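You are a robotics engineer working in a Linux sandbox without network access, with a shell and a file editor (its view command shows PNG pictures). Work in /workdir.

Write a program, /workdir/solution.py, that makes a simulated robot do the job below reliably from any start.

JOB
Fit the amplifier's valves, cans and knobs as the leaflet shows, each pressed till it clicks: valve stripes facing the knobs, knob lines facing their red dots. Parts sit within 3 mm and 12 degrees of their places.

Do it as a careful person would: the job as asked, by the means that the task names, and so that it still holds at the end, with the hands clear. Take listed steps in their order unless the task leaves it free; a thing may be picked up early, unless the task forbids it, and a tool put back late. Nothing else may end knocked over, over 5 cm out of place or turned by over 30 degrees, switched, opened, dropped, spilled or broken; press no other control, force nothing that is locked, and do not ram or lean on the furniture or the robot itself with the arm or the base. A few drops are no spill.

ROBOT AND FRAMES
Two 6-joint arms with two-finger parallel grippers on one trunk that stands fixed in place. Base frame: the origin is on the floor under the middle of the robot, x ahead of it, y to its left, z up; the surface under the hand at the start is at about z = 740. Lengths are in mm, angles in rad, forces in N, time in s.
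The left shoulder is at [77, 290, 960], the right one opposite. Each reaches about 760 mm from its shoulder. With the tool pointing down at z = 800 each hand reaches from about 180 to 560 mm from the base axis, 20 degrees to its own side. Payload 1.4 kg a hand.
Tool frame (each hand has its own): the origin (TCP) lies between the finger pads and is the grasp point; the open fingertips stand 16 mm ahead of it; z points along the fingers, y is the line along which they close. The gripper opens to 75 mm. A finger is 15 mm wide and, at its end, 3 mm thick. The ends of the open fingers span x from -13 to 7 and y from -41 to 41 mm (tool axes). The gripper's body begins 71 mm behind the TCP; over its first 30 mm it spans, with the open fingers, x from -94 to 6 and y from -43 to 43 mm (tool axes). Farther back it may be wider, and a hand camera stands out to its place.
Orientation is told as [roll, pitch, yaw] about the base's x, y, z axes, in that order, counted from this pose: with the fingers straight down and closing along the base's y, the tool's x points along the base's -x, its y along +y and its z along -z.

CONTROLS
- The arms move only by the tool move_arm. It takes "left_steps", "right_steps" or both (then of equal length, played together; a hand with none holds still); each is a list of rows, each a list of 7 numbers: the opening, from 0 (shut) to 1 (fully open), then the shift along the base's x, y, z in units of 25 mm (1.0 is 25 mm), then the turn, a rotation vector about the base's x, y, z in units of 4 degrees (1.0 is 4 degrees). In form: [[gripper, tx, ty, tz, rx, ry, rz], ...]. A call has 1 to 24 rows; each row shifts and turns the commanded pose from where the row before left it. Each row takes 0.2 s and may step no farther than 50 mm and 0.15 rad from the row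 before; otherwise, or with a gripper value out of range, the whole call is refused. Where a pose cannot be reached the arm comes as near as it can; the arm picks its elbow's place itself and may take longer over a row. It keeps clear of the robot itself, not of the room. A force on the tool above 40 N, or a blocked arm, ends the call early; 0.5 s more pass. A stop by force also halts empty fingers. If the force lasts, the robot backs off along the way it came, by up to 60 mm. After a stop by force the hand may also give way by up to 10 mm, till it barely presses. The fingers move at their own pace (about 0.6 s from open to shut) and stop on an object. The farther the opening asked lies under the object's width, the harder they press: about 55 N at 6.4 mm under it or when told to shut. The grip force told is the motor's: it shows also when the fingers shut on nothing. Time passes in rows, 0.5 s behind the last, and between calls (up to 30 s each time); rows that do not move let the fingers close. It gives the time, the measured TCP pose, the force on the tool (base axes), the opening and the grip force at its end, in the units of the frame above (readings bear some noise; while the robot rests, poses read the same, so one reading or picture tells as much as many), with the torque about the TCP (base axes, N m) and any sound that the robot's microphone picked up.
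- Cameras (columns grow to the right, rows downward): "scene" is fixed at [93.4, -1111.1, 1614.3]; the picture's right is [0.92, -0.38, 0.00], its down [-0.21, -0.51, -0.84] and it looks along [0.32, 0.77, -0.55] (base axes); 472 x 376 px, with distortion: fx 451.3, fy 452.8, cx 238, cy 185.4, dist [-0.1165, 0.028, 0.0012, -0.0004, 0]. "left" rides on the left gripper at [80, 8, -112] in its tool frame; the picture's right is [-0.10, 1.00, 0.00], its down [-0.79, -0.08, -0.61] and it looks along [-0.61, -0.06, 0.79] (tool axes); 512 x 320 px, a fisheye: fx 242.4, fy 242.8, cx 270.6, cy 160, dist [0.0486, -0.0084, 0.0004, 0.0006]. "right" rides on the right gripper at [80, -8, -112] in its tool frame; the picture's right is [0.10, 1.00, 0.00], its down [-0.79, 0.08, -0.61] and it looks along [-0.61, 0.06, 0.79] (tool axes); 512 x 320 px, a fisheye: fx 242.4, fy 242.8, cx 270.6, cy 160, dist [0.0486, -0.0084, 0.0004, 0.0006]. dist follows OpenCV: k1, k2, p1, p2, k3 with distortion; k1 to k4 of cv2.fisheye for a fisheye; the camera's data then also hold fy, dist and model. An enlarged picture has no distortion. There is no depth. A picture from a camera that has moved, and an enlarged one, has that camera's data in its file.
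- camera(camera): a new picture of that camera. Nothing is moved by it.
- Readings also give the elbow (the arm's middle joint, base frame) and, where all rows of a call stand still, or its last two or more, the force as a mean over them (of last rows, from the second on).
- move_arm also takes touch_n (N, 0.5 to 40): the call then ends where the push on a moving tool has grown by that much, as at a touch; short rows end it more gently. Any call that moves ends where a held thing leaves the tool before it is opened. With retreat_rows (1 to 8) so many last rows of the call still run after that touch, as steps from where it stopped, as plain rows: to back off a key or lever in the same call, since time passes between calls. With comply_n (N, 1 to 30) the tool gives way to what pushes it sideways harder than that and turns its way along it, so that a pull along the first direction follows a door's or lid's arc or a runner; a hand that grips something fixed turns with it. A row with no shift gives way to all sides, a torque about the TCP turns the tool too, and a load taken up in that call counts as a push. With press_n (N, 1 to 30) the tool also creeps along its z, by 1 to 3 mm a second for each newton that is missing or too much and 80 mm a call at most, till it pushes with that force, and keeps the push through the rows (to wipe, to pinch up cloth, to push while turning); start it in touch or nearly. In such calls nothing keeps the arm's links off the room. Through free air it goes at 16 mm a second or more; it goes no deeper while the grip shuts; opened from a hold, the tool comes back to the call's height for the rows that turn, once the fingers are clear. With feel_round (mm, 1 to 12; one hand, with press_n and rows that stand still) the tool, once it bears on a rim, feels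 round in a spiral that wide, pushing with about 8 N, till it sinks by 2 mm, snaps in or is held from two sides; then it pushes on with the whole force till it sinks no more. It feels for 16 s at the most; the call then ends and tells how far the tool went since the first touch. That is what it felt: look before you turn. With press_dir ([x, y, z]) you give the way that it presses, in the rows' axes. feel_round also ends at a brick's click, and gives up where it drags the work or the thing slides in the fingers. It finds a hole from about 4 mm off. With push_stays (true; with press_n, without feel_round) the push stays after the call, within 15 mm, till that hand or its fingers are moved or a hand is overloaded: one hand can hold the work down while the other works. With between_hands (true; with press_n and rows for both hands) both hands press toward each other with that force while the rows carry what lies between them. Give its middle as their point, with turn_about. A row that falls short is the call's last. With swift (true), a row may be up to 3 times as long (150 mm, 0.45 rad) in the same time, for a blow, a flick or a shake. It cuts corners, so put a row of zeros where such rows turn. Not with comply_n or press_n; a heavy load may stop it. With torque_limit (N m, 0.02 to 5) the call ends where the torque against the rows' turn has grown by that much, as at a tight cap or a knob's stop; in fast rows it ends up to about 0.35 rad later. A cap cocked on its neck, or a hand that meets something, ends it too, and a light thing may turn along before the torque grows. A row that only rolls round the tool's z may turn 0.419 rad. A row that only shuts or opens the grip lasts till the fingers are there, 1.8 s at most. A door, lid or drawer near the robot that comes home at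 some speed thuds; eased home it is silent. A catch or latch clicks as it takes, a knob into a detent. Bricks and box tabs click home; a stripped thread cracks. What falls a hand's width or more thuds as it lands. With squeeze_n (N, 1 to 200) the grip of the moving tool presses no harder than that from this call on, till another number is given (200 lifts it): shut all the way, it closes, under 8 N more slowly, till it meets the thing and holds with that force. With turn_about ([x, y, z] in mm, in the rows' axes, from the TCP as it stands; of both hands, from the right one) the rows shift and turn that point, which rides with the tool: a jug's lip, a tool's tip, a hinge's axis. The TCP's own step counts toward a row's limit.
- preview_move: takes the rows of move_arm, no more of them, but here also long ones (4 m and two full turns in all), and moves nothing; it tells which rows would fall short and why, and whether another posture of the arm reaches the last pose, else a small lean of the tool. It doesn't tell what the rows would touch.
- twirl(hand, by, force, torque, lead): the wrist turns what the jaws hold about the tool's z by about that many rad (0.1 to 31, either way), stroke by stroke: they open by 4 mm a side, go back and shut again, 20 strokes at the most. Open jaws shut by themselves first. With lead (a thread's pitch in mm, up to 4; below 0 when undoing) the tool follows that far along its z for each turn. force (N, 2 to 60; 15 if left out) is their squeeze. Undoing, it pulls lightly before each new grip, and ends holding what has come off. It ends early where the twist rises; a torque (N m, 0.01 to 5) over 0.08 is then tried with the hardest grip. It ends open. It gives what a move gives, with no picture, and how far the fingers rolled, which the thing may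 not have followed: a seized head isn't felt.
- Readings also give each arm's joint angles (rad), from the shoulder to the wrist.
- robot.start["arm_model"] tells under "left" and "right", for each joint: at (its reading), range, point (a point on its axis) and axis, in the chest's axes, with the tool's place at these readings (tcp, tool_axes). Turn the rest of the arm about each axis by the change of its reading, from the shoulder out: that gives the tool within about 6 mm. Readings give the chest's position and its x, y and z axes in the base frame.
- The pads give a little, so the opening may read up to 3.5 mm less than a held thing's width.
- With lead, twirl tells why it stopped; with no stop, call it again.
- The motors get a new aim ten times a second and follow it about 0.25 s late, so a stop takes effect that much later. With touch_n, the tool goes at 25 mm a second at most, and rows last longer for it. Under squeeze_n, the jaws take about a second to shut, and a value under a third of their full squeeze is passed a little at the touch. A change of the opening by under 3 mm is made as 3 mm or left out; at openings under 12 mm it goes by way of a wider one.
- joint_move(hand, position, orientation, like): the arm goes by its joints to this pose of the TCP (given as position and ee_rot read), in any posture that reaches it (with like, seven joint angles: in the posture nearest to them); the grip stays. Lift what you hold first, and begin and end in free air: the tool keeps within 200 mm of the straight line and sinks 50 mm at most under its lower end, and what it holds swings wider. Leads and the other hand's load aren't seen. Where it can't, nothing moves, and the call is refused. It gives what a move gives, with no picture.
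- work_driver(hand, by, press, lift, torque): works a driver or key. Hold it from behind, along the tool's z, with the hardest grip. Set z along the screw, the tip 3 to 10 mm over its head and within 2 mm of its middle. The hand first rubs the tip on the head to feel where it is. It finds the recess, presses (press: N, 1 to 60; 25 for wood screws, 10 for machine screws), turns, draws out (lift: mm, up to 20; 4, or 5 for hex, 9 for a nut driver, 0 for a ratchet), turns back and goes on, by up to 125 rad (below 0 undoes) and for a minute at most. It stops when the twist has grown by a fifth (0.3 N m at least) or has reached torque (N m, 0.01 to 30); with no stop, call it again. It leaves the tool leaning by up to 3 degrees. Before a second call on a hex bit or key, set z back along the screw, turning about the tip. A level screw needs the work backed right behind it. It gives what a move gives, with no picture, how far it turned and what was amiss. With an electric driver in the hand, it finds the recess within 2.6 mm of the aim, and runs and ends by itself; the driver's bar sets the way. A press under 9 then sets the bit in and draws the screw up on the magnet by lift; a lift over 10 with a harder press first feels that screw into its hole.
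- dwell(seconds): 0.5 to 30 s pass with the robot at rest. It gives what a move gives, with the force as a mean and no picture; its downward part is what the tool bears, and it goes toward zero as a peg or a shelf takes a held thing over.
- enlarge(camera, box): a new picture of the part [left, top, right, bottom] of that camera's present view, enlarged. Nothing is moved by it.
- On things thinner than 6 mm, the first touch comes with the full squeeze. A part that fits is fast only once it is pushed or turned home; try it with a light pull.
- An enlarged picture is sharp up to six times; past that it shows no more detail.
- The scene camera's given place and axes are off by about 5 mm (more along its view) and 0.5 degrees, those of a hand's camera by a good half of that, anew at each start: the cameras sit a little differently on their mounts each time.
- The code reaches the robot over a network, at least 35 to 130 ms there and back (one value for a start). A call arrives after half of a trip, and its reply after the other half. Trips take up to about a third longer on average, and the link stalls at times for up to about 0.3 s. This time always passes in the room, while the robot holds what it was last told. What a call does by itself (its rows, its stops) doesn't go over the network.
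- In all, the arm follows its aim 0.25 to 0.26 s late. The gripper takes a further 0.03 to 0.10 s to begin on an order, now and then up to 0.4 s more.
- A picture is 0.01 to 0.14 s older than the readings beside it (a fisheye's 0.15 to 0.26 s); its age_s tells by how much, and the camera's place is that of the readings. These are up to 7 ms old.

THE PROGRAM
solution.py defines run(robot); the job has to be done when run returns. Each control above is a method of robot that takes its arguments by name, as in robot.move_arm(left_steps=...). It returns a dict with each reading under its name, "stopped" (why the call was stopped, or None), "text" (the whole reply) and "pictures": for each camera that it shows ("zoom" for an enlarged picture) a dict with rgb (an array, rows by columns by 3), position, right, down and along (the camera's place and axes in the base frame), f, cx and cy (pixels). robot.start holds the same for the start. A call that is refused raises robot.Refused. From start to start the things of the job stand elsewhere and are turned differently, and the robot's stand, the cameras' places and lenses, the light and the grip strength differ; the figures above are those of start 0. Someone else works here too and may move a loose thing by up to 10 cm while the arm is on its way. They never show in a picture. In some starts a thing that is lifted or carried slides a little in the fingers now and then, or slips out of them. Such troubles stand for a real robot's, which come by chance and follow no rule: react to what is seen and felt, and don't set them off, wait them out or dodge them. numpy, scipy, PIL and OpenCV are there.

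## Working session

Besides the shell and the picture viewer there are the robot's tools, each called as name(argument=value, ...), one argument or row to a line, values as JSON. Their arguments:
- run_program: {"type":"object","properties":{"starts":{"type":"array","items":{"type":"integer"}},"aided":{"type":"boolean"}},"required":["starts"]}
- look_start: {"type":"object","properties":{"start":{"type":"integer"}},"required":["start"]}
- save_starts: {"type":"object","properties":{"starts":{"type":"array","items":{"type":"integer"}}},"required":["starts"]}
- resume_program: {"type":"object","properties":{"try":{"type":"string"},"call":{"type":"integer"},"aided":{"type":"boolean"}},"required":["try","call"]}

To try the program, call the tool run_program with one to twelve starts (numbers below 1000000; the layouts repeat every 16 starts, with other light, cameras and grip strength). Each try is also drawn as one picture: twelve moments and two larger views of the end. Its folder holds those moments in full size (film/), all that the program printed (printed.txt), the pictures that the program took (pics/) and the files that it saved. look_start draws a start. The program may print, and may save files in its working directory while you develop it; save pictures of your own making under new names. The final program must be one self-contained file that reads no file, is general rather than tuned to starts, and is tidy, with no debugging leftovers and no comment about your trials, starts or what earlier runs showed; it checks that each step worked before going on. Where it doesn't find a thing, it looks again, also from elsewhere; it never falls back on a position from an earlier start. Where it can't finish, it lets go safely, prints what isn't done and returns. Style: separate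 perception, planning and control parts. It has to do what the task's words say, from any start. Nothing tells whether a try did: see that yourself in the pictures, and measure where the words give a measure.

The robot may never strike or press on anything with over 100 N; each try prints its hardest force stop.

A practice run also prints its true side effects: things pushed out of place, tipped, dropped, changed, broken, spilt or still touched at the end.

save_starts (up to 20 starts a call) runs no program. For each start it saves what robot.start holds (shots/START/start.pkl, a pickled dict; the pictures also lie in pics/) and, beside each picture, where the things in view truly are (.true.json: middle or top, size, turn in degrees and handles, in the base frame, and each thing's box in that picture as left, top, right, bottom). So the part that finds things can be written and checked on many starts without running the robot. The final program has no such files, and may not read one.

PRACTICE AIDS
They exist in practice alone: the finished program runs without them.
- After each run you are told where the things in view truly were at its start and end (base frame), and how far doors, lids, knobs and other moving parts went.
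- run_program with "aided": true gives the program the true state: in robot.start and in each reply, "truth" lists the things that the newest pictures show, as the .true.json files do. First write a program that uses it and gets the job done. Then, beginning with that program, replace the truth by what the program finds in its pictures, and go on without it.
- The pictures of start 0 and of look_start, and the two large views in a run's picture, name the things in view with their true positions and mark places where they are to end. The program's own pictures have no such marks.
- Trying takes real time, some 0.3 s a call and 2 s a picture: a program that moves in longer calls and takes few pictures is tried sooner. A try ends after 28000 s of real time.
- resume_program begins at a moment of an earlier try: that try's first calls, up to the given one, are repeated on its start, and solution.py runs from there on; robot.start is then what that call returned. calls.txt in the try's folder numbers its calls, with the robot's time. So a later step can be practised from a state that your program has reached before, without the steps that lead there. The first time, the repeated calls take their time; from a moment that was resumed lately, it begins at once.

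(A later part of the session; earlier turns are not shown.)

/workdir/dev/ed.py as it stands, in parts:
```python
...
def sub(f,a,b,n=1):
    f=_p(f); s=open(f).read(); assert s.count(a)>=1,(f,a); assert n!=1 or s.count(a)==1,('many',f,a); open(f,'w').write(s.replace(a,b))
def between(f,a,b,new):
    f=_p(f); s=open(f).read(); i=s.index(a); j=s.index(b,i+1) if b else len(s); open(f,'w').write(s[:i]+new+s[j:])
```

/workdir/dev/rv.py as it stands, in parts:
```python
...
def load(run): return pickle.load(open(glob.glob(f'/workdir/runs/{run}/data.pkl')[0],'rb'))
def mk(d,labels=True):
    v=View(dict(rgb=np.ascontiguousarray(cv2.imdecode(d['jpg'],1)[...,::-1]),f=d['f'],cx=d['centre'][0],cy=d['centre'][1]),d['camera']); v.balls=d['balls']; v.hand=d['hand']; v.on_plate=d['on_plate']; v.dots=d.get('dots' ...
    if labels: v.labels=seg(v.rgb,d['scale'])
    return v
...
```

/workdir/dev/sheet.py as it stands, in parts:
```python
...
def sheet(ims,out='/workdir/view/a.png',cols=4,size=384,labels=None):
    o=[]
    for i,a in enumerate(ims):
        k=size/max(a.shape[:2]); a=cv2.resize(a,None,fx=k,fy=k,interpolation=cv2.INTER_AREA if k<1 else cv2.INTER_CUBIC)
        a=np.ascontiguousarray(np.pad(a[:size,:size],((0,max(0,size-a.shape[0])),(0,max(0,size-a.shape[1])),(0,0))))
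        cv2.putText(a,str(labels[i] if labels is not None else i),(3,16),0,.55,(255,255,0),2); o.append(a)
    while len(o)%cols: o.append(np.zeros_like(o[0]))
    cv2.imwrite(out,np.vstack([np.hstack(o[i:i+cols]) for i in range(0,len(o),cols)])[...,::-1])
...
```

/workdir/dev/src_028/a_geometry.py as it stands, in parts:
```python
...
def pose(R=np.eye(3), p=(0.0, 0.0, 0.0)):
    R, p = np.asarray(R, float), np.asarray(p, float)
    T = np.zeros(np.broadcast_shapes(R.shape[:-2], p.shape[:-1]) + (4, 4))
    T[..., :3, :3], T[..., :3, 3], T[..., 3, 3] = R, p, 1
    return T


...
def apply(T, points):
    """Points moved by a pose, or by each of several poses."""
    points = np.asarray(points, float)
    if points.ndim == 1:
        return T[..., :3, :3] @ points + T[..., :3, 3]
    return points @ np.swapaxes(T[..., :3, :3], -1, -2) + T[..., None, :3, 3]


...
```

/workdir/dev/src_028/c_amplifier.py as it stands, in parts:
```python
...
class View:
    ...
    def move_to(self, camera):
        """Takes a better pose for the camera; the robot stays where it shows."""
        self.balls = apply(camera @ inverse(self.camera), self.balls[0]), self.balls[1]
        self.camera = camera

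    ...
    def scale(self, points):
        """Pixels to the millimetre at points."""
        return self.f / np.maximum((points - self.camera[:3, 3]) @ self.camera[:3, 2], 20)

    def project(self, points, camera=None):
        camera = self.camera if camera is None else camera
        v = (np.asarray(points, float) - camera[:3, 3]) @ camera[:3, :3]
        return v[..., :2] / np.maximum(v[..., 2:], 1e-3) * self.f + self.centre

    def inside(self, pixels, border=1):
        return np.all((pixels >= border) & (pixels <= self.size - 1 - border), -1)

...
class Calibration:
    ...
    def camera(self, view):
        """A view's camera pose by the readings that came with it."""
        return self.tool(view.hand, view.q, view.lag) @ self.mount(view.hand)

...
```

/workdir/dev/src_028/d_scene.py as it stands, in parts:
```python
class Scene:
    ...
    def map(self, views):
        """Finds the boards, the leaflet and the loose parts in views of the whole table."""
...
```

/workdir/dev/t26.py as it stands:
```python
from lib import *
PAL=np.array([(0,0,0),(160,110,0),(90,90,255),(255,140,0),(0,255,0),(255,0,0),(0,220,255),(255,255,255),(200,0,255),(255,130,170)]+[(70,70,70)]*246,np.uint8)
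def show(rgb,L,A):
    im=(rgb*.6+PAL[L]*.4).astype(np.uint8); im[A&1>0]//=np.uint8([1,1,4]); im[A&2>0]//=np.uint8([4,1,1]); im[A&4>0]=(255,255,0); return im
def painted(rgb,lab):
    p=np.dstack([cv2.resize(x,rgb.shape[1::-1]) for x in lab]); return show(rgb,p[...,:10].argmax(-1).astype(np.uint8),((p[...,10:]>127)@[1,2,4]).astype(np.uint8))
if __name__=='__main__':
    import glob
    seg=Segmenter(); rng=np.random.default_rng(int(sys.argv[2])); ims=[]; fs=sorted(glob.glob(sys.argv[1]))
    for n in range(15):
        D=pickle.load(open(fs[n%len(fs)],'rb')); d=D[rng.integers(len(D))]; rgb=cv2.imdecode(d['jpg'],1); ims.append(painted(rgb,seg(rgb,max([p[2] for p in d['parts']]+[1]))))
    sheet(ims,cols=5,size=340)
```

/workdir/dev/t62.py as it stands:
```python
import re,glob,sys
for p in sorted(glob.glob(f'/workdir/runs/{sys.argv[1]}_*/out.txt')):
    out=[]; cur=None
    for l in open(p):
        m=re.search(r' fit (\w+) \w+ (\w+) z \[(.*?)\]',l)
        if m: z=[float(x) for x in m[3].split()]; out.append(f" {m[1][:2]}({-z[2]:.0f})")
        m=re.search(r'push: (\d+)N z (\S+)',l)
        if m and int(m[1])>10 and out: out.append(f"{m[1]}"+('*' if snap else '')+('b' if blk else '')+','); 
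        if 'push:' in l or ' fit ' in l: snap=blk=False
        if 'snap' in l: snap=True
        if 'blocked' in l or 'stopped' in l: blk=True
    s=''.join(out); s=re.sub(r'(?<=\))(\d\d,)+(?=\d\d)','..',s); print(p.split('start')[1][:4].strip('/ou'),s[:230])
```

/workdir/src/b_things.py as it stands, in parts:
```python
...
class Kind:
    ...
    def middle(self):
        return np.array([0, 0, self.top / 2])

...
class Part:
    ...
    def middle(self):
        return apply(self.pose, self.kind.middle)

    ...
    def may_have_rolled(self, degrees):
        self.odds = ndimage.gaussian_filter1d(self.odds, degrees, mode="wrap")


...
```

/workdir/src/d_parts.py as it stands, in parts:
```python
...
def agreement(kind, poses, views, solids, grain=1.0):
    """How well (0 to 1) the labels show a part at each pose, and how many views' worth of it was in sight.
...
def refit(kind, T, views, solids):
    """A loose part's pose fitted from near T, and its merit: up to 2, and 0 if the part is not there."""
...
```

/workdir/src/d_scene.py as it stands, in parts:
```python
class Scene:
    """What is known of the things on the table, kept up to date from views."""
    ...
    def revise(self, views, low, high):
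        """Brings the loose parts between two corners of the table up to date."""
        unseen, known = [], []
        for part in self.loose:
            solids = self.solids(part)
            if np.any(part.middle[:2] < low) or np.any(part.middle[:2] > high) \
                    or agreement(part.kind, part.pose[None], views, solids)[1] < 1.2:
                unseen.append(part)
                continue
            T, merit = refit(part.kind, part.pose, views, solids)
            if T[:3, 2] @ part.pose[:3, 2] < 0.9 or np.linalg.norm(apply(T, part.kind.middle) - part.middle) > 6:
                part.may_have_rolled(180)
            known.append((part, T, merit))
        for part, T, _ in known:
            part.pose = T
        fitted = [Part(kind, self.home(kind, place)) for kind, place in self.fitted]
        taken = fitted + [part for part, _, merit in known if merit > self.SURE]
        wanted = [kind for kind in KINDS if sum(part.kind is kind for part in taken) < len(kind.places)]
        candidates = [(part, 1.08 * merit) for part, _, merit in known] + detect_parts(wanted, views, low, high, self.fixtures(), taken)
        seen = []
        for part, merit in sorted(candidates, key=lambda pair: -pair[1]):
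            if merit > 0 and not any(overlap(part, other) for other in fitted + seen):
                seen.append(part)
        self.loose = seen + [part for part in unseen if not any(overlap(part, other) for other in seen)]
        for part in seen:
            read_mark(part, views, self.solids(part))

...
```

```bash
cd /workdir/dev; cat t49.py; cat lib.py; cat fake.py; cat hook.py; cat compare.py; cat build.py
```

```text
"""survey detection offline: python t49.py runs..."""
from rv import *
LAY=pickle.load(open('/workdir/dev/layouts.pkl','rb')); AMPS=pickle.load(open('/workdir/dev/amps.pkl','rb'))
for run in sys.argv[1:]:
    D=load(run); S=Scene(); cal=S.calibration; cal.terms,cal.places=D['cal']; V=[]; t=time.time()
    for d in D['views']:
        if d['tag'] not in('find_amplifier','scan'): break
        v=mk(d); v.slack=1.5; v.move_to(cal.camera(v)); V.append(v)
    S.map(V); L=LAY[int(run.split('start')[1])%16]; W=cal.amplifier@inverse(L['amp']); ps=[Part(KN[n],W@T) for n,T,*_ in L['parts']]
    print(run,len(V),'leaf',None if S.leaflet is None else difference(W@L['leaf'],S.leaflet)[[0,1,5]]*[1,1,57],'boards',[float(min(np.linalg.norm((W@b)[:3,3]-x[:3,3]) for b in L['boards']).round(1)) for x in S.boards],
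      'MISSED',[(p.kind.name,p.middle.round()) for p in ps if not any(q.kind is p.kind and np.linalg.norm(q.middle-p.middle)<15 for q in S.loose)],'FALSE',[(p.kind.name,p.middle.round()) for p in S.loose if not any(q.kind is p.kind and np.linalg.norm(q.middle-p.middle)<15 for q in ps)],round(time.time()-t))
"""loads src/*.py into one namespace"""
import glob as _g, pickle, sys, time, os, json
for _f in sorted(_g.glob(''+os.environ.get('SRC','/workdir/src')+'/*.py')):
    exec(compile(open(_f).read(),_f,'exec'),globals())
np.set_printoptions(precision=2,suppress=True,linewidth=170)
sys.path.insert(0,'/workdir/dev')
from sheet import sheet
def campose(p):
    R=np.array([p['right'],p['down'],p['along']]).T; u,_,v=np.linalg.svd(R); return pose(u@v,p['position'])
def rtcp(r,h): return pose(Rotation.from_euler('xyz',r[h+'_ee_rot']).as_matrix()@TOOL_DOWN,r[h+'_position'])
def old_q(e):
    h=e['hand']; q=backward(h,campose(e['pic'])@inverse(camera_mount(h)))[0]; return q,backward(h,e['cmd'])[0]-q
def old_cal(L,verbose=False):
    cal=Calibration()
    for e in L:
        if e['tag']!='amp': continue
        h=e['hand']; q,lag=old_q(e); v=View(e['pic'],cal.tool(h,q,lag)@cal.mount(h)); t=time.time(); fix=None; how='t'
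        if len(cal.sightings[h])>=3: fix=track_plate(v,inverse(cal.amplifier)@v.camera,cal.spread(h))
        if fix is None: fix=search_plate(v,cal.spread(h)); how='s'
        if fix is None: print('no fix'); continue
        if not cal.places: cal.new_place(v.camera@inverse(fix.camera))
        d=distance(cal.amplifier@fix.camera,v.camera); cal.add(h,q,lag,fix); t1=time.time(); cal.solve()
        if verbose: print(f"{h[0]}{how} {len(fix.dots)} {d[0]:.1f}mm {d[1]/DEG:.2f}d {t1-t:.1f}+{time.time()-t1:.1f}s",end=' | ')
    return cal
def old_view(cal,e):
    h=e['hand']; q,lag=old_q(e); return View(e['pic'],cal.tool(h,q,lag)@cal.mount(h))
from rv import *
class FakeArms:
    def __init__(s,d,cal): s.q={d['hand']:d['q'],OTHER[d['hand']]:d['other'][0]}; s.w={d['hand']:d['width'],OTHER[d['hand']]:d['other'][1]}; s.cal=cal
    def joints(s,h): return s.q[h]
    def width(s,h): return s.w[h]
    def tool(s,h): return s.cal.tool(h,s.q[h])
    def travel(s,h,path): s.q[h]=path[-1]
    follow=travel
def rig(D,i):
    d=D['views'][i]; F=Fitter.__new__(Fitter); S=F.scene=Scene(); cal=F.calibration=S.calibration; cal.terms,cal.places=D['cal']
    S.boards,S.leaflet=d['boards'],d['leaflet']; S.loose=[Part(KN[n],T) for n,T,_ in d['loose']]; S.fitted=[(KN[k],p) for k,p in d['fitted']]
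    F.arms=FakeArms(d,cal); F.rng=np.random.default_rng(0); F.holder=F.part=F.grasp=None; F.shunned=[]
    if d['held']: F.hold(d['held'][0],Part(KN[d['held'][1]],np.eye(4)),d['held'][2]); F.held()
    return F
import pickle, time, traceback, os
cv2.setNumThreads(1)
np.set_printoptions(precision=1,suppress=True,linewidth=200)
ZC={'rect':35,'powe':36,'driv':23,'scre':34.5,'volu':9,'tone':9}
class Cap(BaseException): pass
class G: cap=2000; f=None; views=[]; truth=None; amp=None; fitter=None; depth=0; calls=0; t0=0
def P(*a): print(f"{G.fitter.arms.reply['time'] if G.fitter else 0:6.0f} #{G.calls:<4d}"+' '*G.depth,*a,file=G.f,flush=True)
def note(tr):
    if tr:
        G.truth=tr
        for t in tr:
            if t['name']=='valve amplifier': G.amp=pose(turn(2,t['yaw']*DEG),(*t['centre'][:2],795))
def terr(part,frame=None):
    if not G.truth or G.amp is None or not G.fitter.calibration.places: return ''
    W=G.fitter.calibration.amplifier@inverse(G.amp); c=apply(part.pose,(0,0,ZC[part.kind.name[:4]])); ts=[t for t in G.truth if t['name']==part.kind.name]
    if not ts: return 'unseen'
    t=min(ts,key=lambda t:np.linalg.norm(apply(W,np.array(t['centre'],float))-c)); tilt=np.degrees(np.arccos(np.clip(part.pose[2,2],-1,1))); s=f"err{c-apply(W,np.array(t['centre'],float))} tilt {tilt:.0f}/{t['tilt']:.0f}"
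    if t['tilt']<12 and part.kind.facing: s+=f" roll {wrapped(np.arctan2(part.pose[1,0],part.pose[0,0])-np.arctan2(W[1,0],W[0,0])-part.kind.facing-t['yaw']*DEG)/DEG:.0f}"
    return s
class Bot:
    def __init__(s,r): s.r=r; s.start=r.start; s.Refused=r.Refused; note(r.start.get('truth'))
    def __getattr__(s,n):
        def call(**k):
            if G.fitter and G.fitter.arms.reply['time']>G.cap: raise Cap()
            try: r=getattr(s.r,n)(**k)
            except s.Refused as e: P('REFUSED',n,e); raise
            G.calls+=1
            if n=='enlarge': G.truth=None; note(r.get('truth'))
            else:
                ex=[l for l in r['text'].split('\n') if not l.startswith(('left_','right_','chest','time','stops so far'))and 'joints allow' not in l and l.strip()]
                if ex: P('>>',n,' | '.join(ex)[:300])
            return r
        return call
def spy(cls,name,before=None,after=None):
    old=getattr(cls,name)
    def new(s,*a,**k):
        if before: P(name,before(s,*a,**k))
        G.depth+=1
        try: r=old(s,*a,**k)
        except Trouble as e: G.depth-=1; P(name,'TROUBLE',e); raise
        G.depth-=1
        if after:
            x=after(s,r,*a,**k)
            if x is not None: P(name+':',x)
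        return r
    setattr(cls,name,new)
def fspy(name,after):
    old=globals()[name]
    def new(*a,**k):
        r=old(*a,**k); x=after(r,*a,**k)
        if x is not None: P(name+':',x)
        return r
    globals()[name]=new
def saveview(s,v,hand,target,radius,search=False):
    o=OTHER[hand]; fr=traceback.extract_stack(); tag='/'.join(f.name for f in fr if f.name in ('find_amplifier','scan','examine','sight_in','inspect','hand_over','fit','align','approach','review'))
    G.views.append(dict(jpg=cv2.imencode('.jpg',v.rgb[...,::-1],[cv2.IMWRITE_JPEG_QUALITY,95,cv2.IMWRITE_JPEG_SAMPLING_FACTOR,cv2.IMWRITE_JPEG_SAMPLING_FACTOR_444])[1],tag=tag,f=v.f,centre=v.centre,hand=hand,q=v.q,lag=v.lag,width=v.width,other=(s.arms.joints(o),s.arms.width(o)),truth=G.truth,
      camera=v.camera,on_plate=v.dots>0,dots=v.dots,balls=v.balls,scale=v.scale(target),amp=s.calibration.amplifier if s.calibration.places else None,call=G.calls,held=s.holder and (s.holder,s.part.kind.name,s.grasp.copy(),s.arms.tool(s.holder),id(s.part),s.part.oriented()),fitted=[(k.name,p) for k,p in s.scene.fitted],loose=[(p.kind.name,p.pose.copy(),p.oriented()) for p in s.scene.loose],boards=list(s.scene.boards),leaflet=s.scene.leaflet)); v.index=len(G.views)-1
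def dump(): pickle.dump(dict(views=G.views,cal=(G.fitter.calibration.terms,G.fitter.calibration.places),amp=G.amp),open('data.pkl','wb'))
D6=np.array([1,1,1,57.3,57.3,57.3])
spy(Rig,'look',None,saveview)
_look=Arms.look
def look(s,*a): G.lastcall=G.calls; return _look(s,*a)
Arms.look=look
spy(Rig,'survey',lambda s:'',lambda s,r:f"views {len(G.views)} boards {[b[:2,3] for b in s.scene.boards]} leaf {None if s.scene.leaflet is None else (s.scene.leaflet[:2,3],round(np.arctan2(s.scene.leaflet[1,0],s.scene.leaflet[0,0])/DEG))} "+' '.join(f"{p.kind.name[:2]}{p.middle.round().astype(int)}" for p in s.scene.loose))
spy(Fitter,'examine',lambda s,p,h:f"{p.kind.name} {h} {p.middle}",lambda s,r,p,h:f"v{[v.index for v in r]} {p.middle} {terr(p)} oriented {p.oriented()} n={len(s.scene.loose)}")
fspy('plan_pick',lambda r,room,part,*a:None if r.hand is None or G.depth<2 else f"{r.hand} cost {r.cost:.1f} open {r.opening} way {len(r.way)} z {r.way[-1][:3,2]*10}")
spy(Fitter,'sight_in',None,lambda s,r,h,p,v,way:f"v{len(G.views)-1} shift {r[0,:3,3]-way[0,:3,3]} {terr(p)}")
spy(Fitter,'grip',None,lambda s,r,h,*a:f"width {s.arms.width(h)} miss {s.arms.miss(h,s.shunned[-1])}")
fspy('fit_held',lambda r,kind,T,tool,views,sol,play:f"v{[(v.index,v.hand[0]+str(v.dots)) for v in views]} play {play} d{difference(T@pose(p=kind.middle),r[0]@pose(p=kind.middle))[:5]*D6[:5]} score {r[1]:.2f} sight {r[2]:.2f} {terr(Part(kind,r[0]))}")
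spy(Fitter,'inspect',None,lambda s,r:f"oriented {s.part.oriented(16)} {s.part.odds[np.arange(-16,17)].sum():.2f}")
fspy('plan_meeting',lambda r,*a:f"{r.cost:.1f}")
spy(Fitter,'hand_over',lambda s,m:s.holder,lambda s,r,m:f"width {s.arms.width(s.holder)}")
spy(Fitter,'fit',lambda s,place,home:f"{s.part.kind.name} {s.holder} z {(home@s.grasp)[:3,2]*10} cost {fit_costs(s.rooms_alone()[s.holder],s.part.kind,home,s.grasp[None])[0]:.1f}",lambda s,r,*a:dump())
_slide=Arms.slide
def slide(s,hand,T,*a):
    _slide(s,hand,T,*a); F=G.fitter; fr=traceback.extract_stack()[-2]
    if fr.name=='let_in':
        tip=apply(inverse(F.grasp),-F.part.kind.rim/2*UP); G.steps.append(f"({(T@inverse(F.grasp))[2,3]-795:.0f}: z{F.height():.1f} {-s.miss(hand,T,tip)[:2]})")
Arms.slide=slide; G.steps=[]
def steps(): s=' '.join(G.steps); G.steps=[]; return s
spy(Fitter,'let_in',None,lambda s,r,home:f"{r} {steps()}")
spy(Arms,'push',None,lambda s,r,h,f:f"{f:.0f}N z {G.fitter.height():.1f}")
spy(Rig,'review',lambda s:''); spy(Fitter,'approach',None,lambda s,r,home:f'anchor {r and (r.index,r.dots)}'); spy(Fitter,'pick_up',lambda *a:''); spy(Fitter,'put_down',lambda *a:''); spy(Fitter,'recover',lambda *a:''); spy(Fitter,'choose'); spy(Fitter,'bring_home')
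_init=Fitter.__init__
def init(s,robot): _init(s,robot); G.fitter=s
Fitter.__init__=init
_run=run
def run(robot):
    G.f=open('out.txt','w'); G.t0=time.process_time()
    try: _run(Bot(robot))
    except Cap: print('CAP',len(G.fitter.scene.fitted))
    except Exception: P(traceback.format_exc()); print('CRASH',traceback.format_exc().splitlines()[-1])
    P('cpu',round(time.process_time()-G.t0),'views',len(G.views)); dump()

AMPS=pickle.load(open('/workdir/dev/amps.pkl','rb'))
def true_frame():
    A=min(AMPS.values(),key=lambda A:np.linalg.norm(A[:3]-G.amp[:3])); return G.fitter.calibration.amplifier@inverse(A if np.linalg.norm(A-G.amp)<3 else G.amp)
def true_of(kind,T):
    W=true_frame(); c=apply(T,(0,0,ZC[kind.name[:4]])); ts=[t for t in G.truth or [] if t['name']==kind.name]
    if not ts: return None
    t=min(ts,key=lambda t:np.linalg.norm(apply(W,np.array(t['centre'],float))-c)); return apply(W,np.array(t['centre'],float)),t['tilt']*DEG,t['yaw']*DEG+np.arctan2(W[1,0],W[0,0])
def oracle_fit(kind,T,tool,views,solids,play):
    tr=true_of(kind,T); zc=(0,0,ZC[kind.name[:4]])
    if tr is None or np.linalg.norm(tr[0]-apply(T,zc))>45: return T,0.,1.
    c,tilt,yaw=tr; T0=T; s=1. if any(v.dots for v in views) and len(views)>1 else 2.
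    def prior(M,k=1):
        p=inverse(tool)@M; return np.r_[(apply(M,zc)-c)/s*k,(np.arccos(np.clip(M[2,2],-1,1))-tilt)/.015*k if tilt>.03 else 0,M[:2,2]/.015*k*(tilt<=.03),near_pose(kind,T0,3,.08)(M),apply(p,kind.middle)[1]/1.5,p[1,2]/.04]
    T=nudged(T,least_squares(lambda x:prior(nudged(T0,x)),np.zeros(6),x_scale=[1,1,1,.02,.02,.02]).x); T1=T
    T,share,_,per=fit_part(kind,T,views,solids,lambda M:prior(M,2),(1.4,1,.7,.5,.4,.4))
    for v in views: G.views[v.index]['oracle']=T
    return T,share,1.
_real=fit_held
def fit_held(kind,T,tool,views,solids,play):
    r=_real(kind,T,tool,views,solids,play); o=oracle_fit(kind,r[0] if r[1]>.5 else T,tool,views,solids,play)
    if o[1]: d=(r[0]-o[0])[:3]; P('  vs edges: foot',d@(0,0,-7*kind.is_valve,1),'axis',d[:,2]/DEG,f'{o[1]:.2f}')
    return r
_read_mark=read_mark
def read_mark(part,views,solids):
    _read_mark(part,views,solids); tr=true_of(part.kind,part.pose)
    if part.kind.facing and tr and tr[1]<.3 and np.linalg.norm(tr[0]-part.middle)<16:
        d=wrapped(tr[2]+part.kind.facing-np.arctan2(part.pose[1,0],part.pose[0,0]))
        if abs(d)>6*DEG and part.oriented(16): P('mark was off',round(d/DEG),part.kind.name)
LAY=pickle.load(open('/workdir/dev/layouts.pkl','rb')); KN={k.name:k for k in KINDS}
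_map=Scene.map
def smap(s,views):
    _map(s,views)
    if not s.fitted and G.amp is not None:
        L=min(LAY.values(),key=lambda L:np.linalg.norm(L['amp']-G.amp)); W=true_frame()
        P('leaf err',None if s.leaflet is None else difference(W@L['leaf'],s.leaflet)[[0,1,5]]*[1,1,57],'boards',[float(min(np.linalg.norm((W@b)[:3,3]-x[:3,3]) for b in L['boards']).round(1)) for x in s.boards])
        ps=[Part(KN[n],W@T) for n,T,*_ in L['parts']]
        for p in ps:
            if not any(q.kind is p.kind and np.linalg.norm(q.middle-p.middle)<15 for q in s.loose): P('MISSED',p.kind.name,p.middle)
        for p in s.loose:
            if not any(q.kind is p.kind and np.linalg.norm(q.middle-p.middle)<15 for q in ps): P('FALSE',p.kind.name,p.middle)
Scene.map=smap
import glob,sys
parts=[open(f).read().strip('\n') for f in sorted(glob.glob('/workdir/src/*.py'))]
s='\n\n\n'.join(parts)+'\n'
if len(sys.argv)>1: s+='\n\n'+open('/workdir/dev/hook.py').read()+''.join(open(f'/workdir/dev/{a}.py').read() for a in sys.argv[2:])
open('/workdir/solution.py','w').write(s); compile(s,'solution.py','exec'); print(len(s),s.count('\n'))
```

```bash
cd /workdir/dev; cat ed.py; cat rv.py; python - <<'E'
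from ed import *
between('d_scene','''        unseen, known = [], []''','''        fitted = [Part(kind, self.home''','''        unseen, known = [], []
        for part in self.loose:
            solids = self.solids(part)
            if np.any(part.middle[:2] < low) or np.any(part.middle[:2] > high) \\
                    or agreement(part.kind, part.pose[None], views, solids)[1] < 1.2:
                unseen.append(part)
                continue
            T, merit = refit(part.kind, part.pose, views, solids)
            if T[:3, 2] @ part.pose[:3, 2] < 0.9 or np.linalg.norm(apply(T, part.kind.middle) - part.middle) > 6:
                part.may_have_rolled(180)
            if merit > 0:
                part.pose = T
                known.append((part, merit))
''')
sub('d_scene',"[part for part, _, merit in known if merit > self.SURE]","[part for part, merit in known if merit > self.SURE]")
sub('d_scene',"for part, _, merit in known] + detect","for part, merit in known] + detect")
E
sed -n 62,95p ../src/d_scene.py
```

```text
def _p(f): return f if '/' in f else '/workdir/src/'+f+'.py'
def sub(f,a,b,n=1):
    f=_p(f); s=open(f).read(); assert s.count(a)>=1,(f,a); assert n!=1 or s.count(a)==1,('many',f,a); open(f,'w').write(s.replace(a,b))
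def between(f,a,b,new):
    f=_p(f); s=open(f).read(); i=s.index(a); j=s.index(b,i+1) if b else len(s); open(f,'w').write(s[:i]+new+s[j:])
"""python dev/rv.py RUN "idx" [cols size mode]"""
import os; os.environ['OMP_NUM_THREADS']=os.environ['OPENBLAS_NUM_THREADS']='1'
from lib import *
from t26 import painted
import glob
KN={k.name:k for k in KINDS}; seg=Segmenter(); ZC={'rect':35,'powe':36,'driv':23,'scre':34.5,'volu':9,'tone':9}
def load(run): return pickle.load(open(glob.glob(f'/workdir/runs/{run}/data.pkl')[0],'rb'))
def mk(d,labels=True):
    v=View(dict(rgb=np.ascontiguousarray(cv2.imdecode(d['jpg'],1)[...,::-1]),f=d['f'],cx=d['centre'][0],cy=d['centre'][1]),d['camera']); v.balls=d['balls']; v.hand=d['hand']; v.on_plate=d['on_plate']; v.dots=d.get('dots',12*v.on_plate); v.q,v.lag=d['q'],d['lag']; v.d=d
    if labels: v.labels=seg(v.rgb,d['scale'])
    return v
def wire(v,kind,T,im,col):
    for cloud,label,side in outlines_of(kind):
        if side==0 or label==TOP:
            P,N=hull_points(v,T,cloud,2.5 if side==0 else 1.5)
            for p in v.project(apply(T,P)): cv2.circle(im,tuple(int(a*16) for a in np.clip(p,-999,999)),16,col,-1,cv2.LINE_AA,4)
if __name__=='__main__':
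    D=load(sys.argv[1]); idx=list(eval(sys.argv[2])); mode=sys.argv[5] if len(sys.argv)>5 else 'p'; ims=[]
    for i in idx:
        d=D['views'][i]; v=mk(d); g=(255*(v.rgb/255.)**.7).astype(np.uint8); im=painted(g,v.labels) if 'p' in mode else g
        if 'w' in mode:
            if d['held']: wire(v,KN[d['held'][1]],d['held'][3]@inverse(d['held'][2]),im,(255,255,0))
            for n,T,_ in d['loose']:
                if v.scale(T[:3,3])<6: wire(v,KN[n],T,im,(0,255,0))
        ims.append(im)
    sheet(ims,cols=int(sys.argv[3]) if len(sys.argv)>3 else 4,size=int(sys.argv[4]) if len(sys.argv)>4 else 384,labels=[f"{i} {D['views'][i]['hand'][0]} {D['views'][i]['tag'].split('/')[-1]}" for i in idx])
        if anchor.dots > view.dots and joint_travel(anchor.q, view.q) < 6:
            view.move_to(anchor.camera @ inverse(self.calibration.camera(anchor)) @ self.calibration.camera(view))
            view.dots, view.slack = anchor.dots, anchor.slack

    def map(self, views):
        """Finds the boards, the leaflet and the loose parts in views of the whole table."""
        amplifier = amplifier_solids(self.calibration.amplifier)
        if not self.fitted:
            self.boards = detect_boards(views, amplifier)
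        if not self.fitted or self.leaflet is None:
            self.leaflet = detect_leaflet(views, amplifier)
        self.revise(views, *self.TABLE)

    def revise(self, views, low, high):
        """Brings the loose parts between two corners of the table up to date."""
        unseen, known = [], []
        for part in self.loose:
            solids = self.solids(part)
            if np.any(part.middle[:2] < low) or np.any(part.middle[:2] > high) \
                    or agreement(part.kind, part.pose[None], views, solids)[1] < 1.2:
                unseen.append(part)
                continue
            T, merit = refit(part.kind, part.pose, views, solids)
            if T[:3, 2] @ part.pose[:3, 2] < 0.9 or np.linalg.norm(apply(T, part.kind.middle) - part.middle) > 6:
                part.may_have_rolled(180)
            if merit > 0:
                part.pose = T
                known.append((part, merit))
        fitted = [Part(kind, self.home(kind, place)) for kind, place in self.fitted]
        taken = fitted + [part for part, merit in known if merit > self.SURE]
        wanted = [kind for kind in KINDS if sum(part.kind is kind for part in taken) < len(kind.places)]
        candidates = [(part, 1.08 * merit) for part, merit in known] + detect_parts(wanted, views, low, high, self.fixtures(), taken)
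        seen = []
        for part, merit in sorted(candidates, key=lambda pair: -pair[1]):
```

```bash
cd /workdir/dev; time python t49.py 030_start6{4,5,6,7,8,9} 030_start7{0,1,2,3,4,5} 2>&1 | cut -c1-260
```

```text
030_start64 24 leaf [-4.63  5.88 -0.26] boards [4.2, 1.3] MISSED [] FALSE [] 19
030_start65 32 leaf [ 2.04  6.06 -0.69] boards [2.3, 3.0] MISSED [('power valve', array([ 646., -305.,  755.]))] FALSE [] 24
030_start66 25 leaf [ 2.53  6.79 -1.24] boards [2.7, 1.6] MISSED [] FALSE [] 17
030_start67 44 leaf [-0.19  6.44  0.74] boards [1.3, 1.7] MISSED [] FALSE [] 31
030_start68 33 leaf [-1.21  5.24  0.73] boards [1.6, 1.9] MISSED [('volume knob', array([ 615., -150.,  758.]))] FALSE [] 23
030_start69 27 leaf [ 4.14  4.86 -0.58] boards [1.4, 2.2] MISSED [] FALSE [('rectifier valve', array([592., 213., 775.]))] 20
030_start70 38 leaf [ 1.18  4.05 -0.78] boards [3.7, 2.0] MISSED [('tone knob', array([ 449., -402.,  767.]))] FALSE [] 25
030_start71 38 leaf [-2.55  5.74  0.07] boards [2.6, 2.1] MISSED [] FALSE [] 24
030_start72 25 leaf [ 1.35  5.27 -0.34] boards [1.7, 1.0] MISSED [] FALSE [] 18
030_start73 38 leaf [ 0.7   6.02 -0.18] boards [1.6, 1.8] MISSED [('power valve', array([685., 257., 755.]))] FALSE [] 24
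030_start74 26 leaf [ 3.54  4.01 -0.38] boards [1.9, 1.2] MISSED [] FALSE [] 20
030_start75 26 leaf [0.83 5.74 0.08] boards [1.3, 1.6] MISSED [] FALSE [] 22
real	4m27.220s
user	4m23.410s
sys	0m1.510s
```

```bash
cd /workdir/runs; grep -H "MISSED\|FALSE\|leaf err" 030_start*/out.txt | cut -c1-150; tail -1 ../dev/net5.log
```

```text
030_start64/out.txt:   125 #59     leaf err [-0.2  3.4 -0.5] boards [3.0, 2.2]
030_start65/out.txt:   151 #66     leaf err [ 1.3  9.2 -0.1] boards [6.8, 1.3]
030_start65/out.txt:   151 #66     MISSED power valve [ 643.1 -305.6  755. ]
030_start65/out.txt:   151 #66     MISSED driver valve [531.2 302.6 788. ]
030_start65/out.txt:   208 #79     leaf err [ 1.3  9.  -0.1] boards [6.6, 1.2]
030_start65/out.txt:   208 #79     MISSED power valve [ 643.1 -305.6  755. ]
030_start65/out.txt:   208 #79     MISSED driver valve [531.2 302.6 788. ]
030_start66/out.txt:   138 #62     leaf err [-1.6  7.9 -0.5] boards [1.5, 1.3]
030_start67/out.txt:   167 #73     leaf err [-1.3  7.6 -0.2] boards [1.4, 3.6]
030_start67/out.txt:   167 #73     MISSED tone knob [ 465.4 -226.3  767. ]
030_start67/out.txt:   294 #114    leaf err [-1.7  6.5  0.1] boards [0.7, 3.3]
030_start68/out.txt:   138 #63     leaf err [1.1 6.9 0.4] boards [2.6, 2.8]
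030_start68/out.txt:   138 #63     MISSED power valve [ 594.2 -260.5  801. ]
030_start68/out.txt:   138 #63     MISSED volume knob [ 615.6 -149.6  758. ]
030_start68/out.txt:   201 #82     leaf err [1.3 6.9 0.4] boards [2.0, 2.3]
030_start68/out.txt:   201 #82     MISSED power valve [ 594.2 -260.5  801. ]
030_start68/out.txt:   201 #82     MISSED volume knob [ 615.6 -149.6  758. ]
030_start69/out.txt:   151 #69     leaf err [ 0.5  8.6 -0.2] boards [2.2, 2.5]
030_start70/out.txt:   146 #68     leaf err [-0.9  8.2  0.3] boards [4.7, 3.1]
030_start70/out.txt:   146 #68     MISSED tone knob [ 446.1 -401.   767. ]
030_start70/out.txt:   232 #97     leaf err [-1.5  7.  -0.4] boards [4.4, 1.5]
030_start70/out.txt:   232 #97     MISSED tone knob [ 446.1 -401.   767. ]
030_start71/out.txt:   141 #64     leaf err [ 0.3  9.2 -0.7] boards [1.9, 4.2]
030_start71/out.txt:   141 #64     MISSED driver valve [ 517.  -145.3  788. ]
030_start71/out.txt:   141 #64     MISSED screening can [545.3  -8.4 761. ]
030_start71/out.txt:   141 #64     MISSED volume knob [637.2 -78.6 749. ]
030_start71/out.txt:   141 #64     MISSED tone knob [ 403.  -163.1  749. ]
030_start71/out.txt:   141 #64     FALSE screening can [561.7  -8.8 757.9]
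030_start71/out.txt:   232 #97     leaf err [ 0.7  8.1 -1. ] boards [1.1, 3.6]
030_start71/out.txt:   232 #97     MISSED driver valve [ 517.  -145.3  788. ]
030_start71/out.txt:   232 #97     MISSED volume knob [637.2 -78.6 749. ]
030_start72/out.txt:   145 #65     leaf err [-0.2  5.9 -0.2] boards [2.1, 2.0]
030_start73/out.txt:   145 #69     leaf err [-1.2  7.9  0.3] boards [1.6, 2.7]
030_start73/out.txt:   145 #69     MISSED power valve [684.9 256.  754.7]
030_start73/out.txt:   238 #99     leaf err [-1.5  7.  -0. ] boards [1.4, 2.3]
030_start73/out.txt:   238 #99     MISSED power valve [684.9 256.  754.7]
030_start74/out.txt:   139 #64     leaf err [ 3.2  3.3 -0.4] boards [2.4, 0.9]
030_start75/out.txt:   145 #64     leaf err [2.3 4.6 0. ] boards [2.3, 1.8]
8000 1948 [0.4756 0.0171 0.0106 0.0054]
```

```bash
cd /workdir/dev; cat > t63.py <<'E'
"""crops of survey views about a point: python t63.py run x y z"""
from rv import *
D=load(sys.argv[1]); p=np.array(list(map(float,sys.argv[2:5]))); S=Scene(); cal=S.calibration; cal.terms,cal.places=D['cal']; ims=[];lab=[]
for i,d in enumerate(D['views']):
    if d['tag'] not in('find_amplifier','scan'): break
    v=mk(d,False); v.move_to(cal.camera(v)); px=v.project(p[None])
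    if v.inside(px,5)[0] and v.scale(p)>.5:
        v.labels=seg(v.rgb,d['scale']); g=(255*(v.rgb/255.)**.7).astype(np.uint8); r=int(70*v.scale(p))
        for im in (g,painted(g,v.labels)): ims.append(cv2.resize(cv2.getRectSubPix(im,(2*r,2*r),tuple(map(float,px[0]))),(200,200),interpolation=cv2.INTER_CUBIC)); lab.append(f"{i} {v.scale(p):.1f}")
sheet(ims[:32],cols=8,size=200,labels=lab[:32])
E
python t63.py 030_start65 646 -305 755; cp ../view/a.png ../view/b.png;  python t63.py 030_start73 685 257 755
```

```text
(no output)
```

View /workdir/view/b.png

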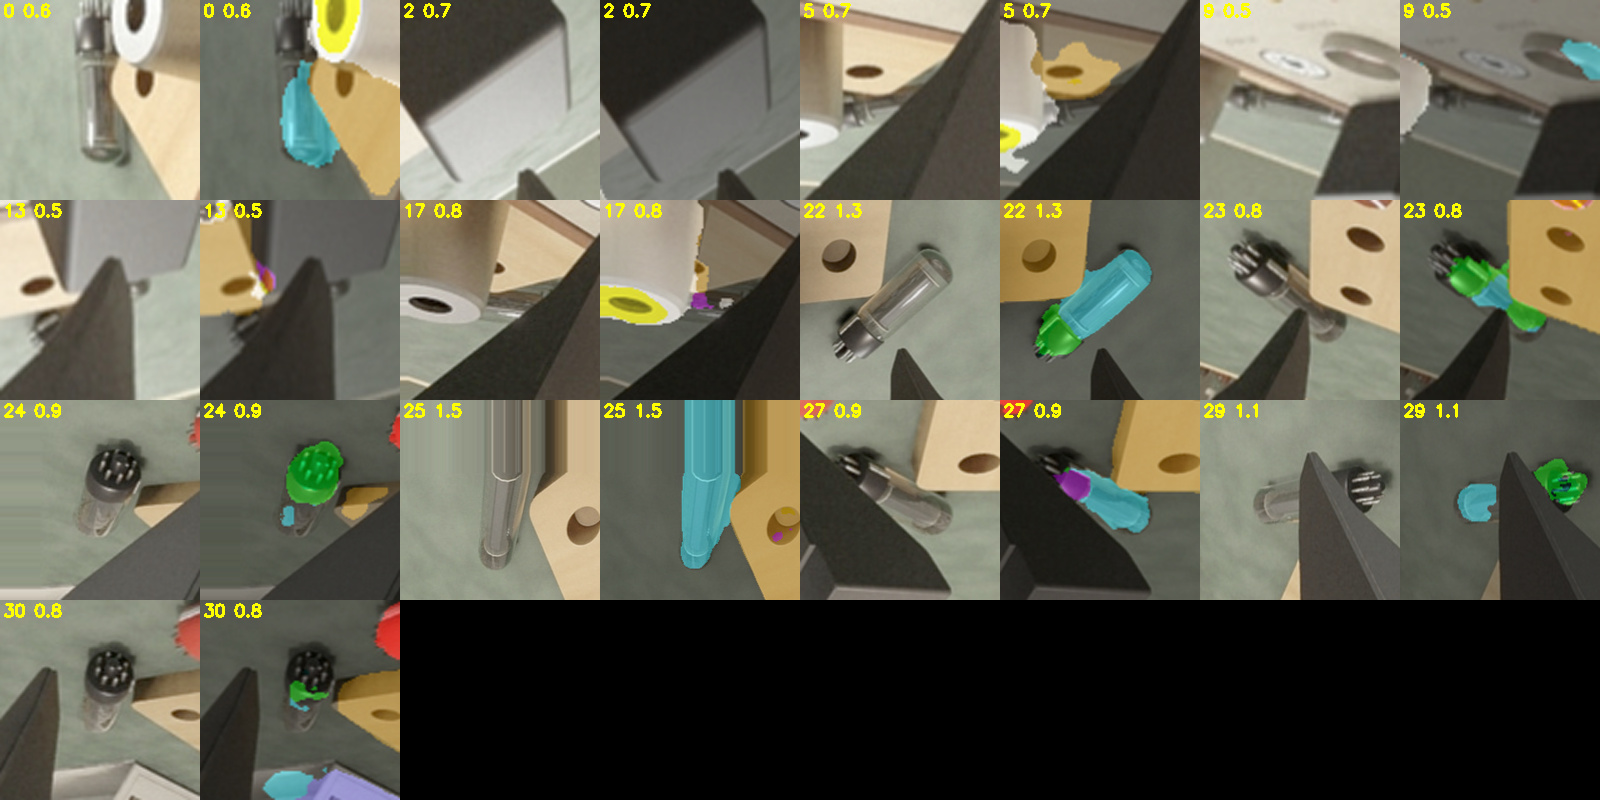

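View /workdir/view/a.png

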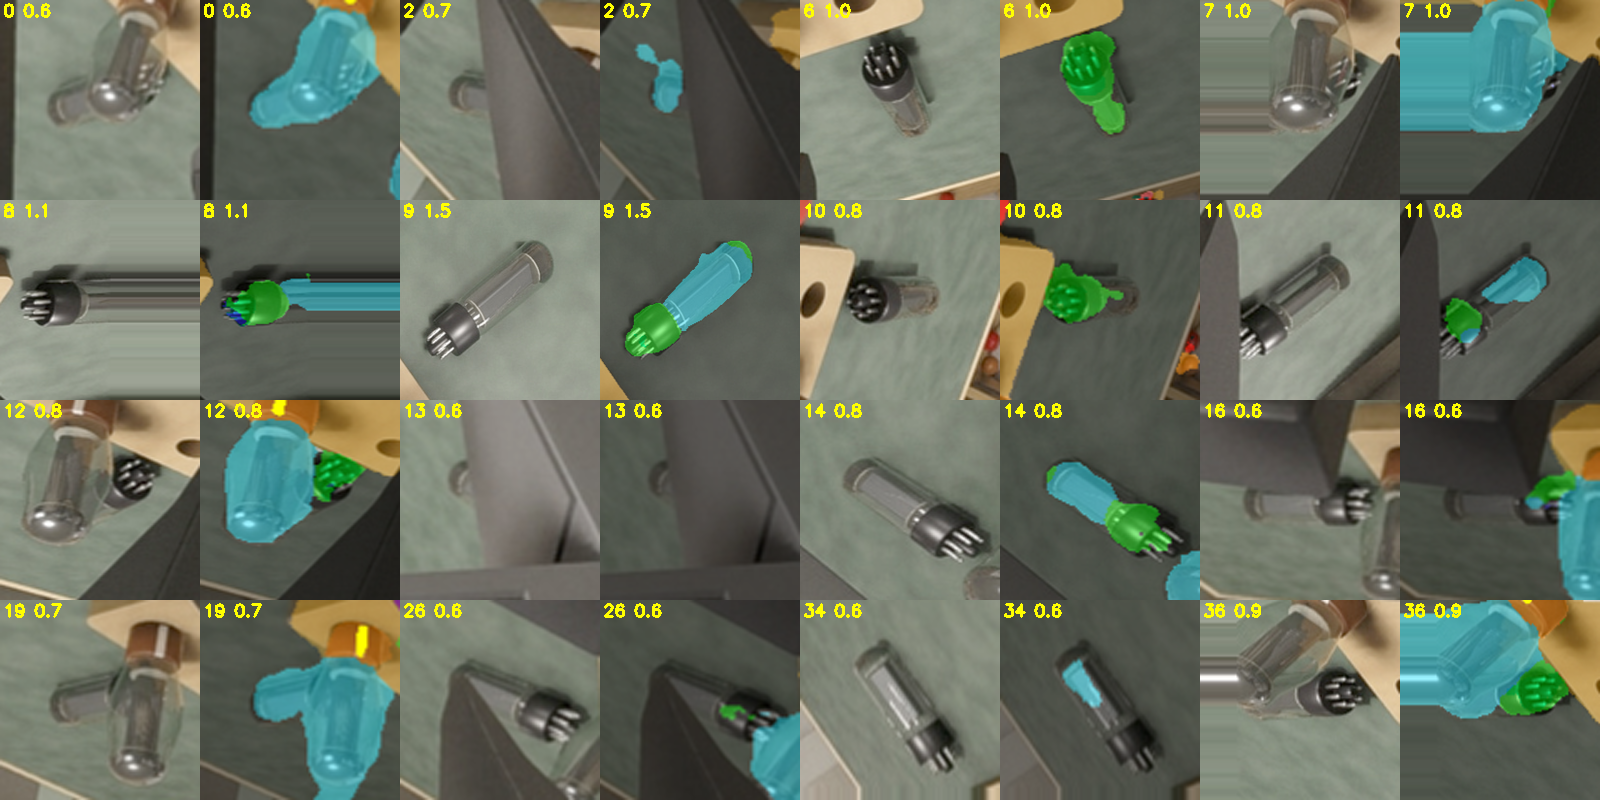

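```bash
cd /workdir/dev; grep -n "^PAD\|^FULL_OPEN\|^JOINT" ../src/a_geometry.py; python t62.py 030 | cut -c1-220
```

```text
11:FULL_OPENING = 75.0
12:PAD = np.array([1.0, 0.0, 6.0])  # the point of the tool frame midway between the pads' middles
13:JOINT_LOW = np.array([-2.583, -1.536, 0.035, -1.536, 0.035, -2.059])
14:JOINT_HIGH = np.array([3.019, 2.059, 3.054, 1.536, 3.107, 2.059])
15:JOINT_STIFFNESS = np.array([80.0, 80.0, 80.0, 10.0, 10.0, 10.0])  # N m / rad
64  re(7)25*, po(10)25*, po(7) po(8) po(9)25*, dr(9)25*, dr(10)25*, sc(9)..39b,43b, sc(9)..39b,43b, sc(8) sc(8) sc(8)..39b,43b, sc(9)..39b,43b, sc(8)..39b,43b, sc(8)..39b,43b, sc(8)..39b,43b, sc(8)..35b,39b,43b, sc(8)..3
65  re(7)25*, po(10)25*, po(9) po(9)25*, dr(7)25*, dr(7)25*, sc(9)25*, sc(9)..35b,39*b, vo(10)..30*, to(10)25*, to(10)25*,
66  re(10)25*, po(10)25*, po(7)25*, dr(10)..30*, dr(9)25*, sc(10)..39b,43*b, sc(0)..30*b,
67  re(7) re(9) re(9) re(9)25*, po(9) po(9) po(8)..30*, po(9)25*, dr(9)25*, dr(9)..30*, sc(10)..43b, sc(10)..35,
68  re(9)25*, po(9)25*, po(7)..30*b, dr(10)25*, dr(9)25*, sc(10)25*, sc(7)25*, vo(10)25*, to(5)25*, to(10)25*,
69  re(9) re(8)25*, po(7)25*, po(10)..39*, dr(9)25*, dr(8)25*, sc(8)25*, sc(3)25*,
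70  re(5)25*, po(9) po(8) po(8) po(9)25*, po(9) po(9) po(9)25*, dr(9)25*, dr(7)25*,
71 
72  re(10)25*, po(10)..30*, po(7) po(8) po(7)..30*, dr(9)25*, dr(10)25*, sc(10)..30*, sc(5)25*, vo(10)..30*, to(10)25*, to(10)25*,
73  re(9)25*, po(9)..30*,
74  re(8)25*, po(8)..30*, po(10)25*, dr(9)25*, dr(10)25*, sc(10)25*, sc(9)..30*, vo(10)..35*, to(10)..30*, to(10)25*,
75  re(9)25*, po(7)25*, po(10)25*, dr(9)25*, dr(10)25*, sc(9) sc(8)..35*b, sc(7)..30b,35b,39b,43b, sc(7) sc(7) sc(8)..30b,35b,39*b, vo(10)25*, to(9)25*, to(9)25*,
```

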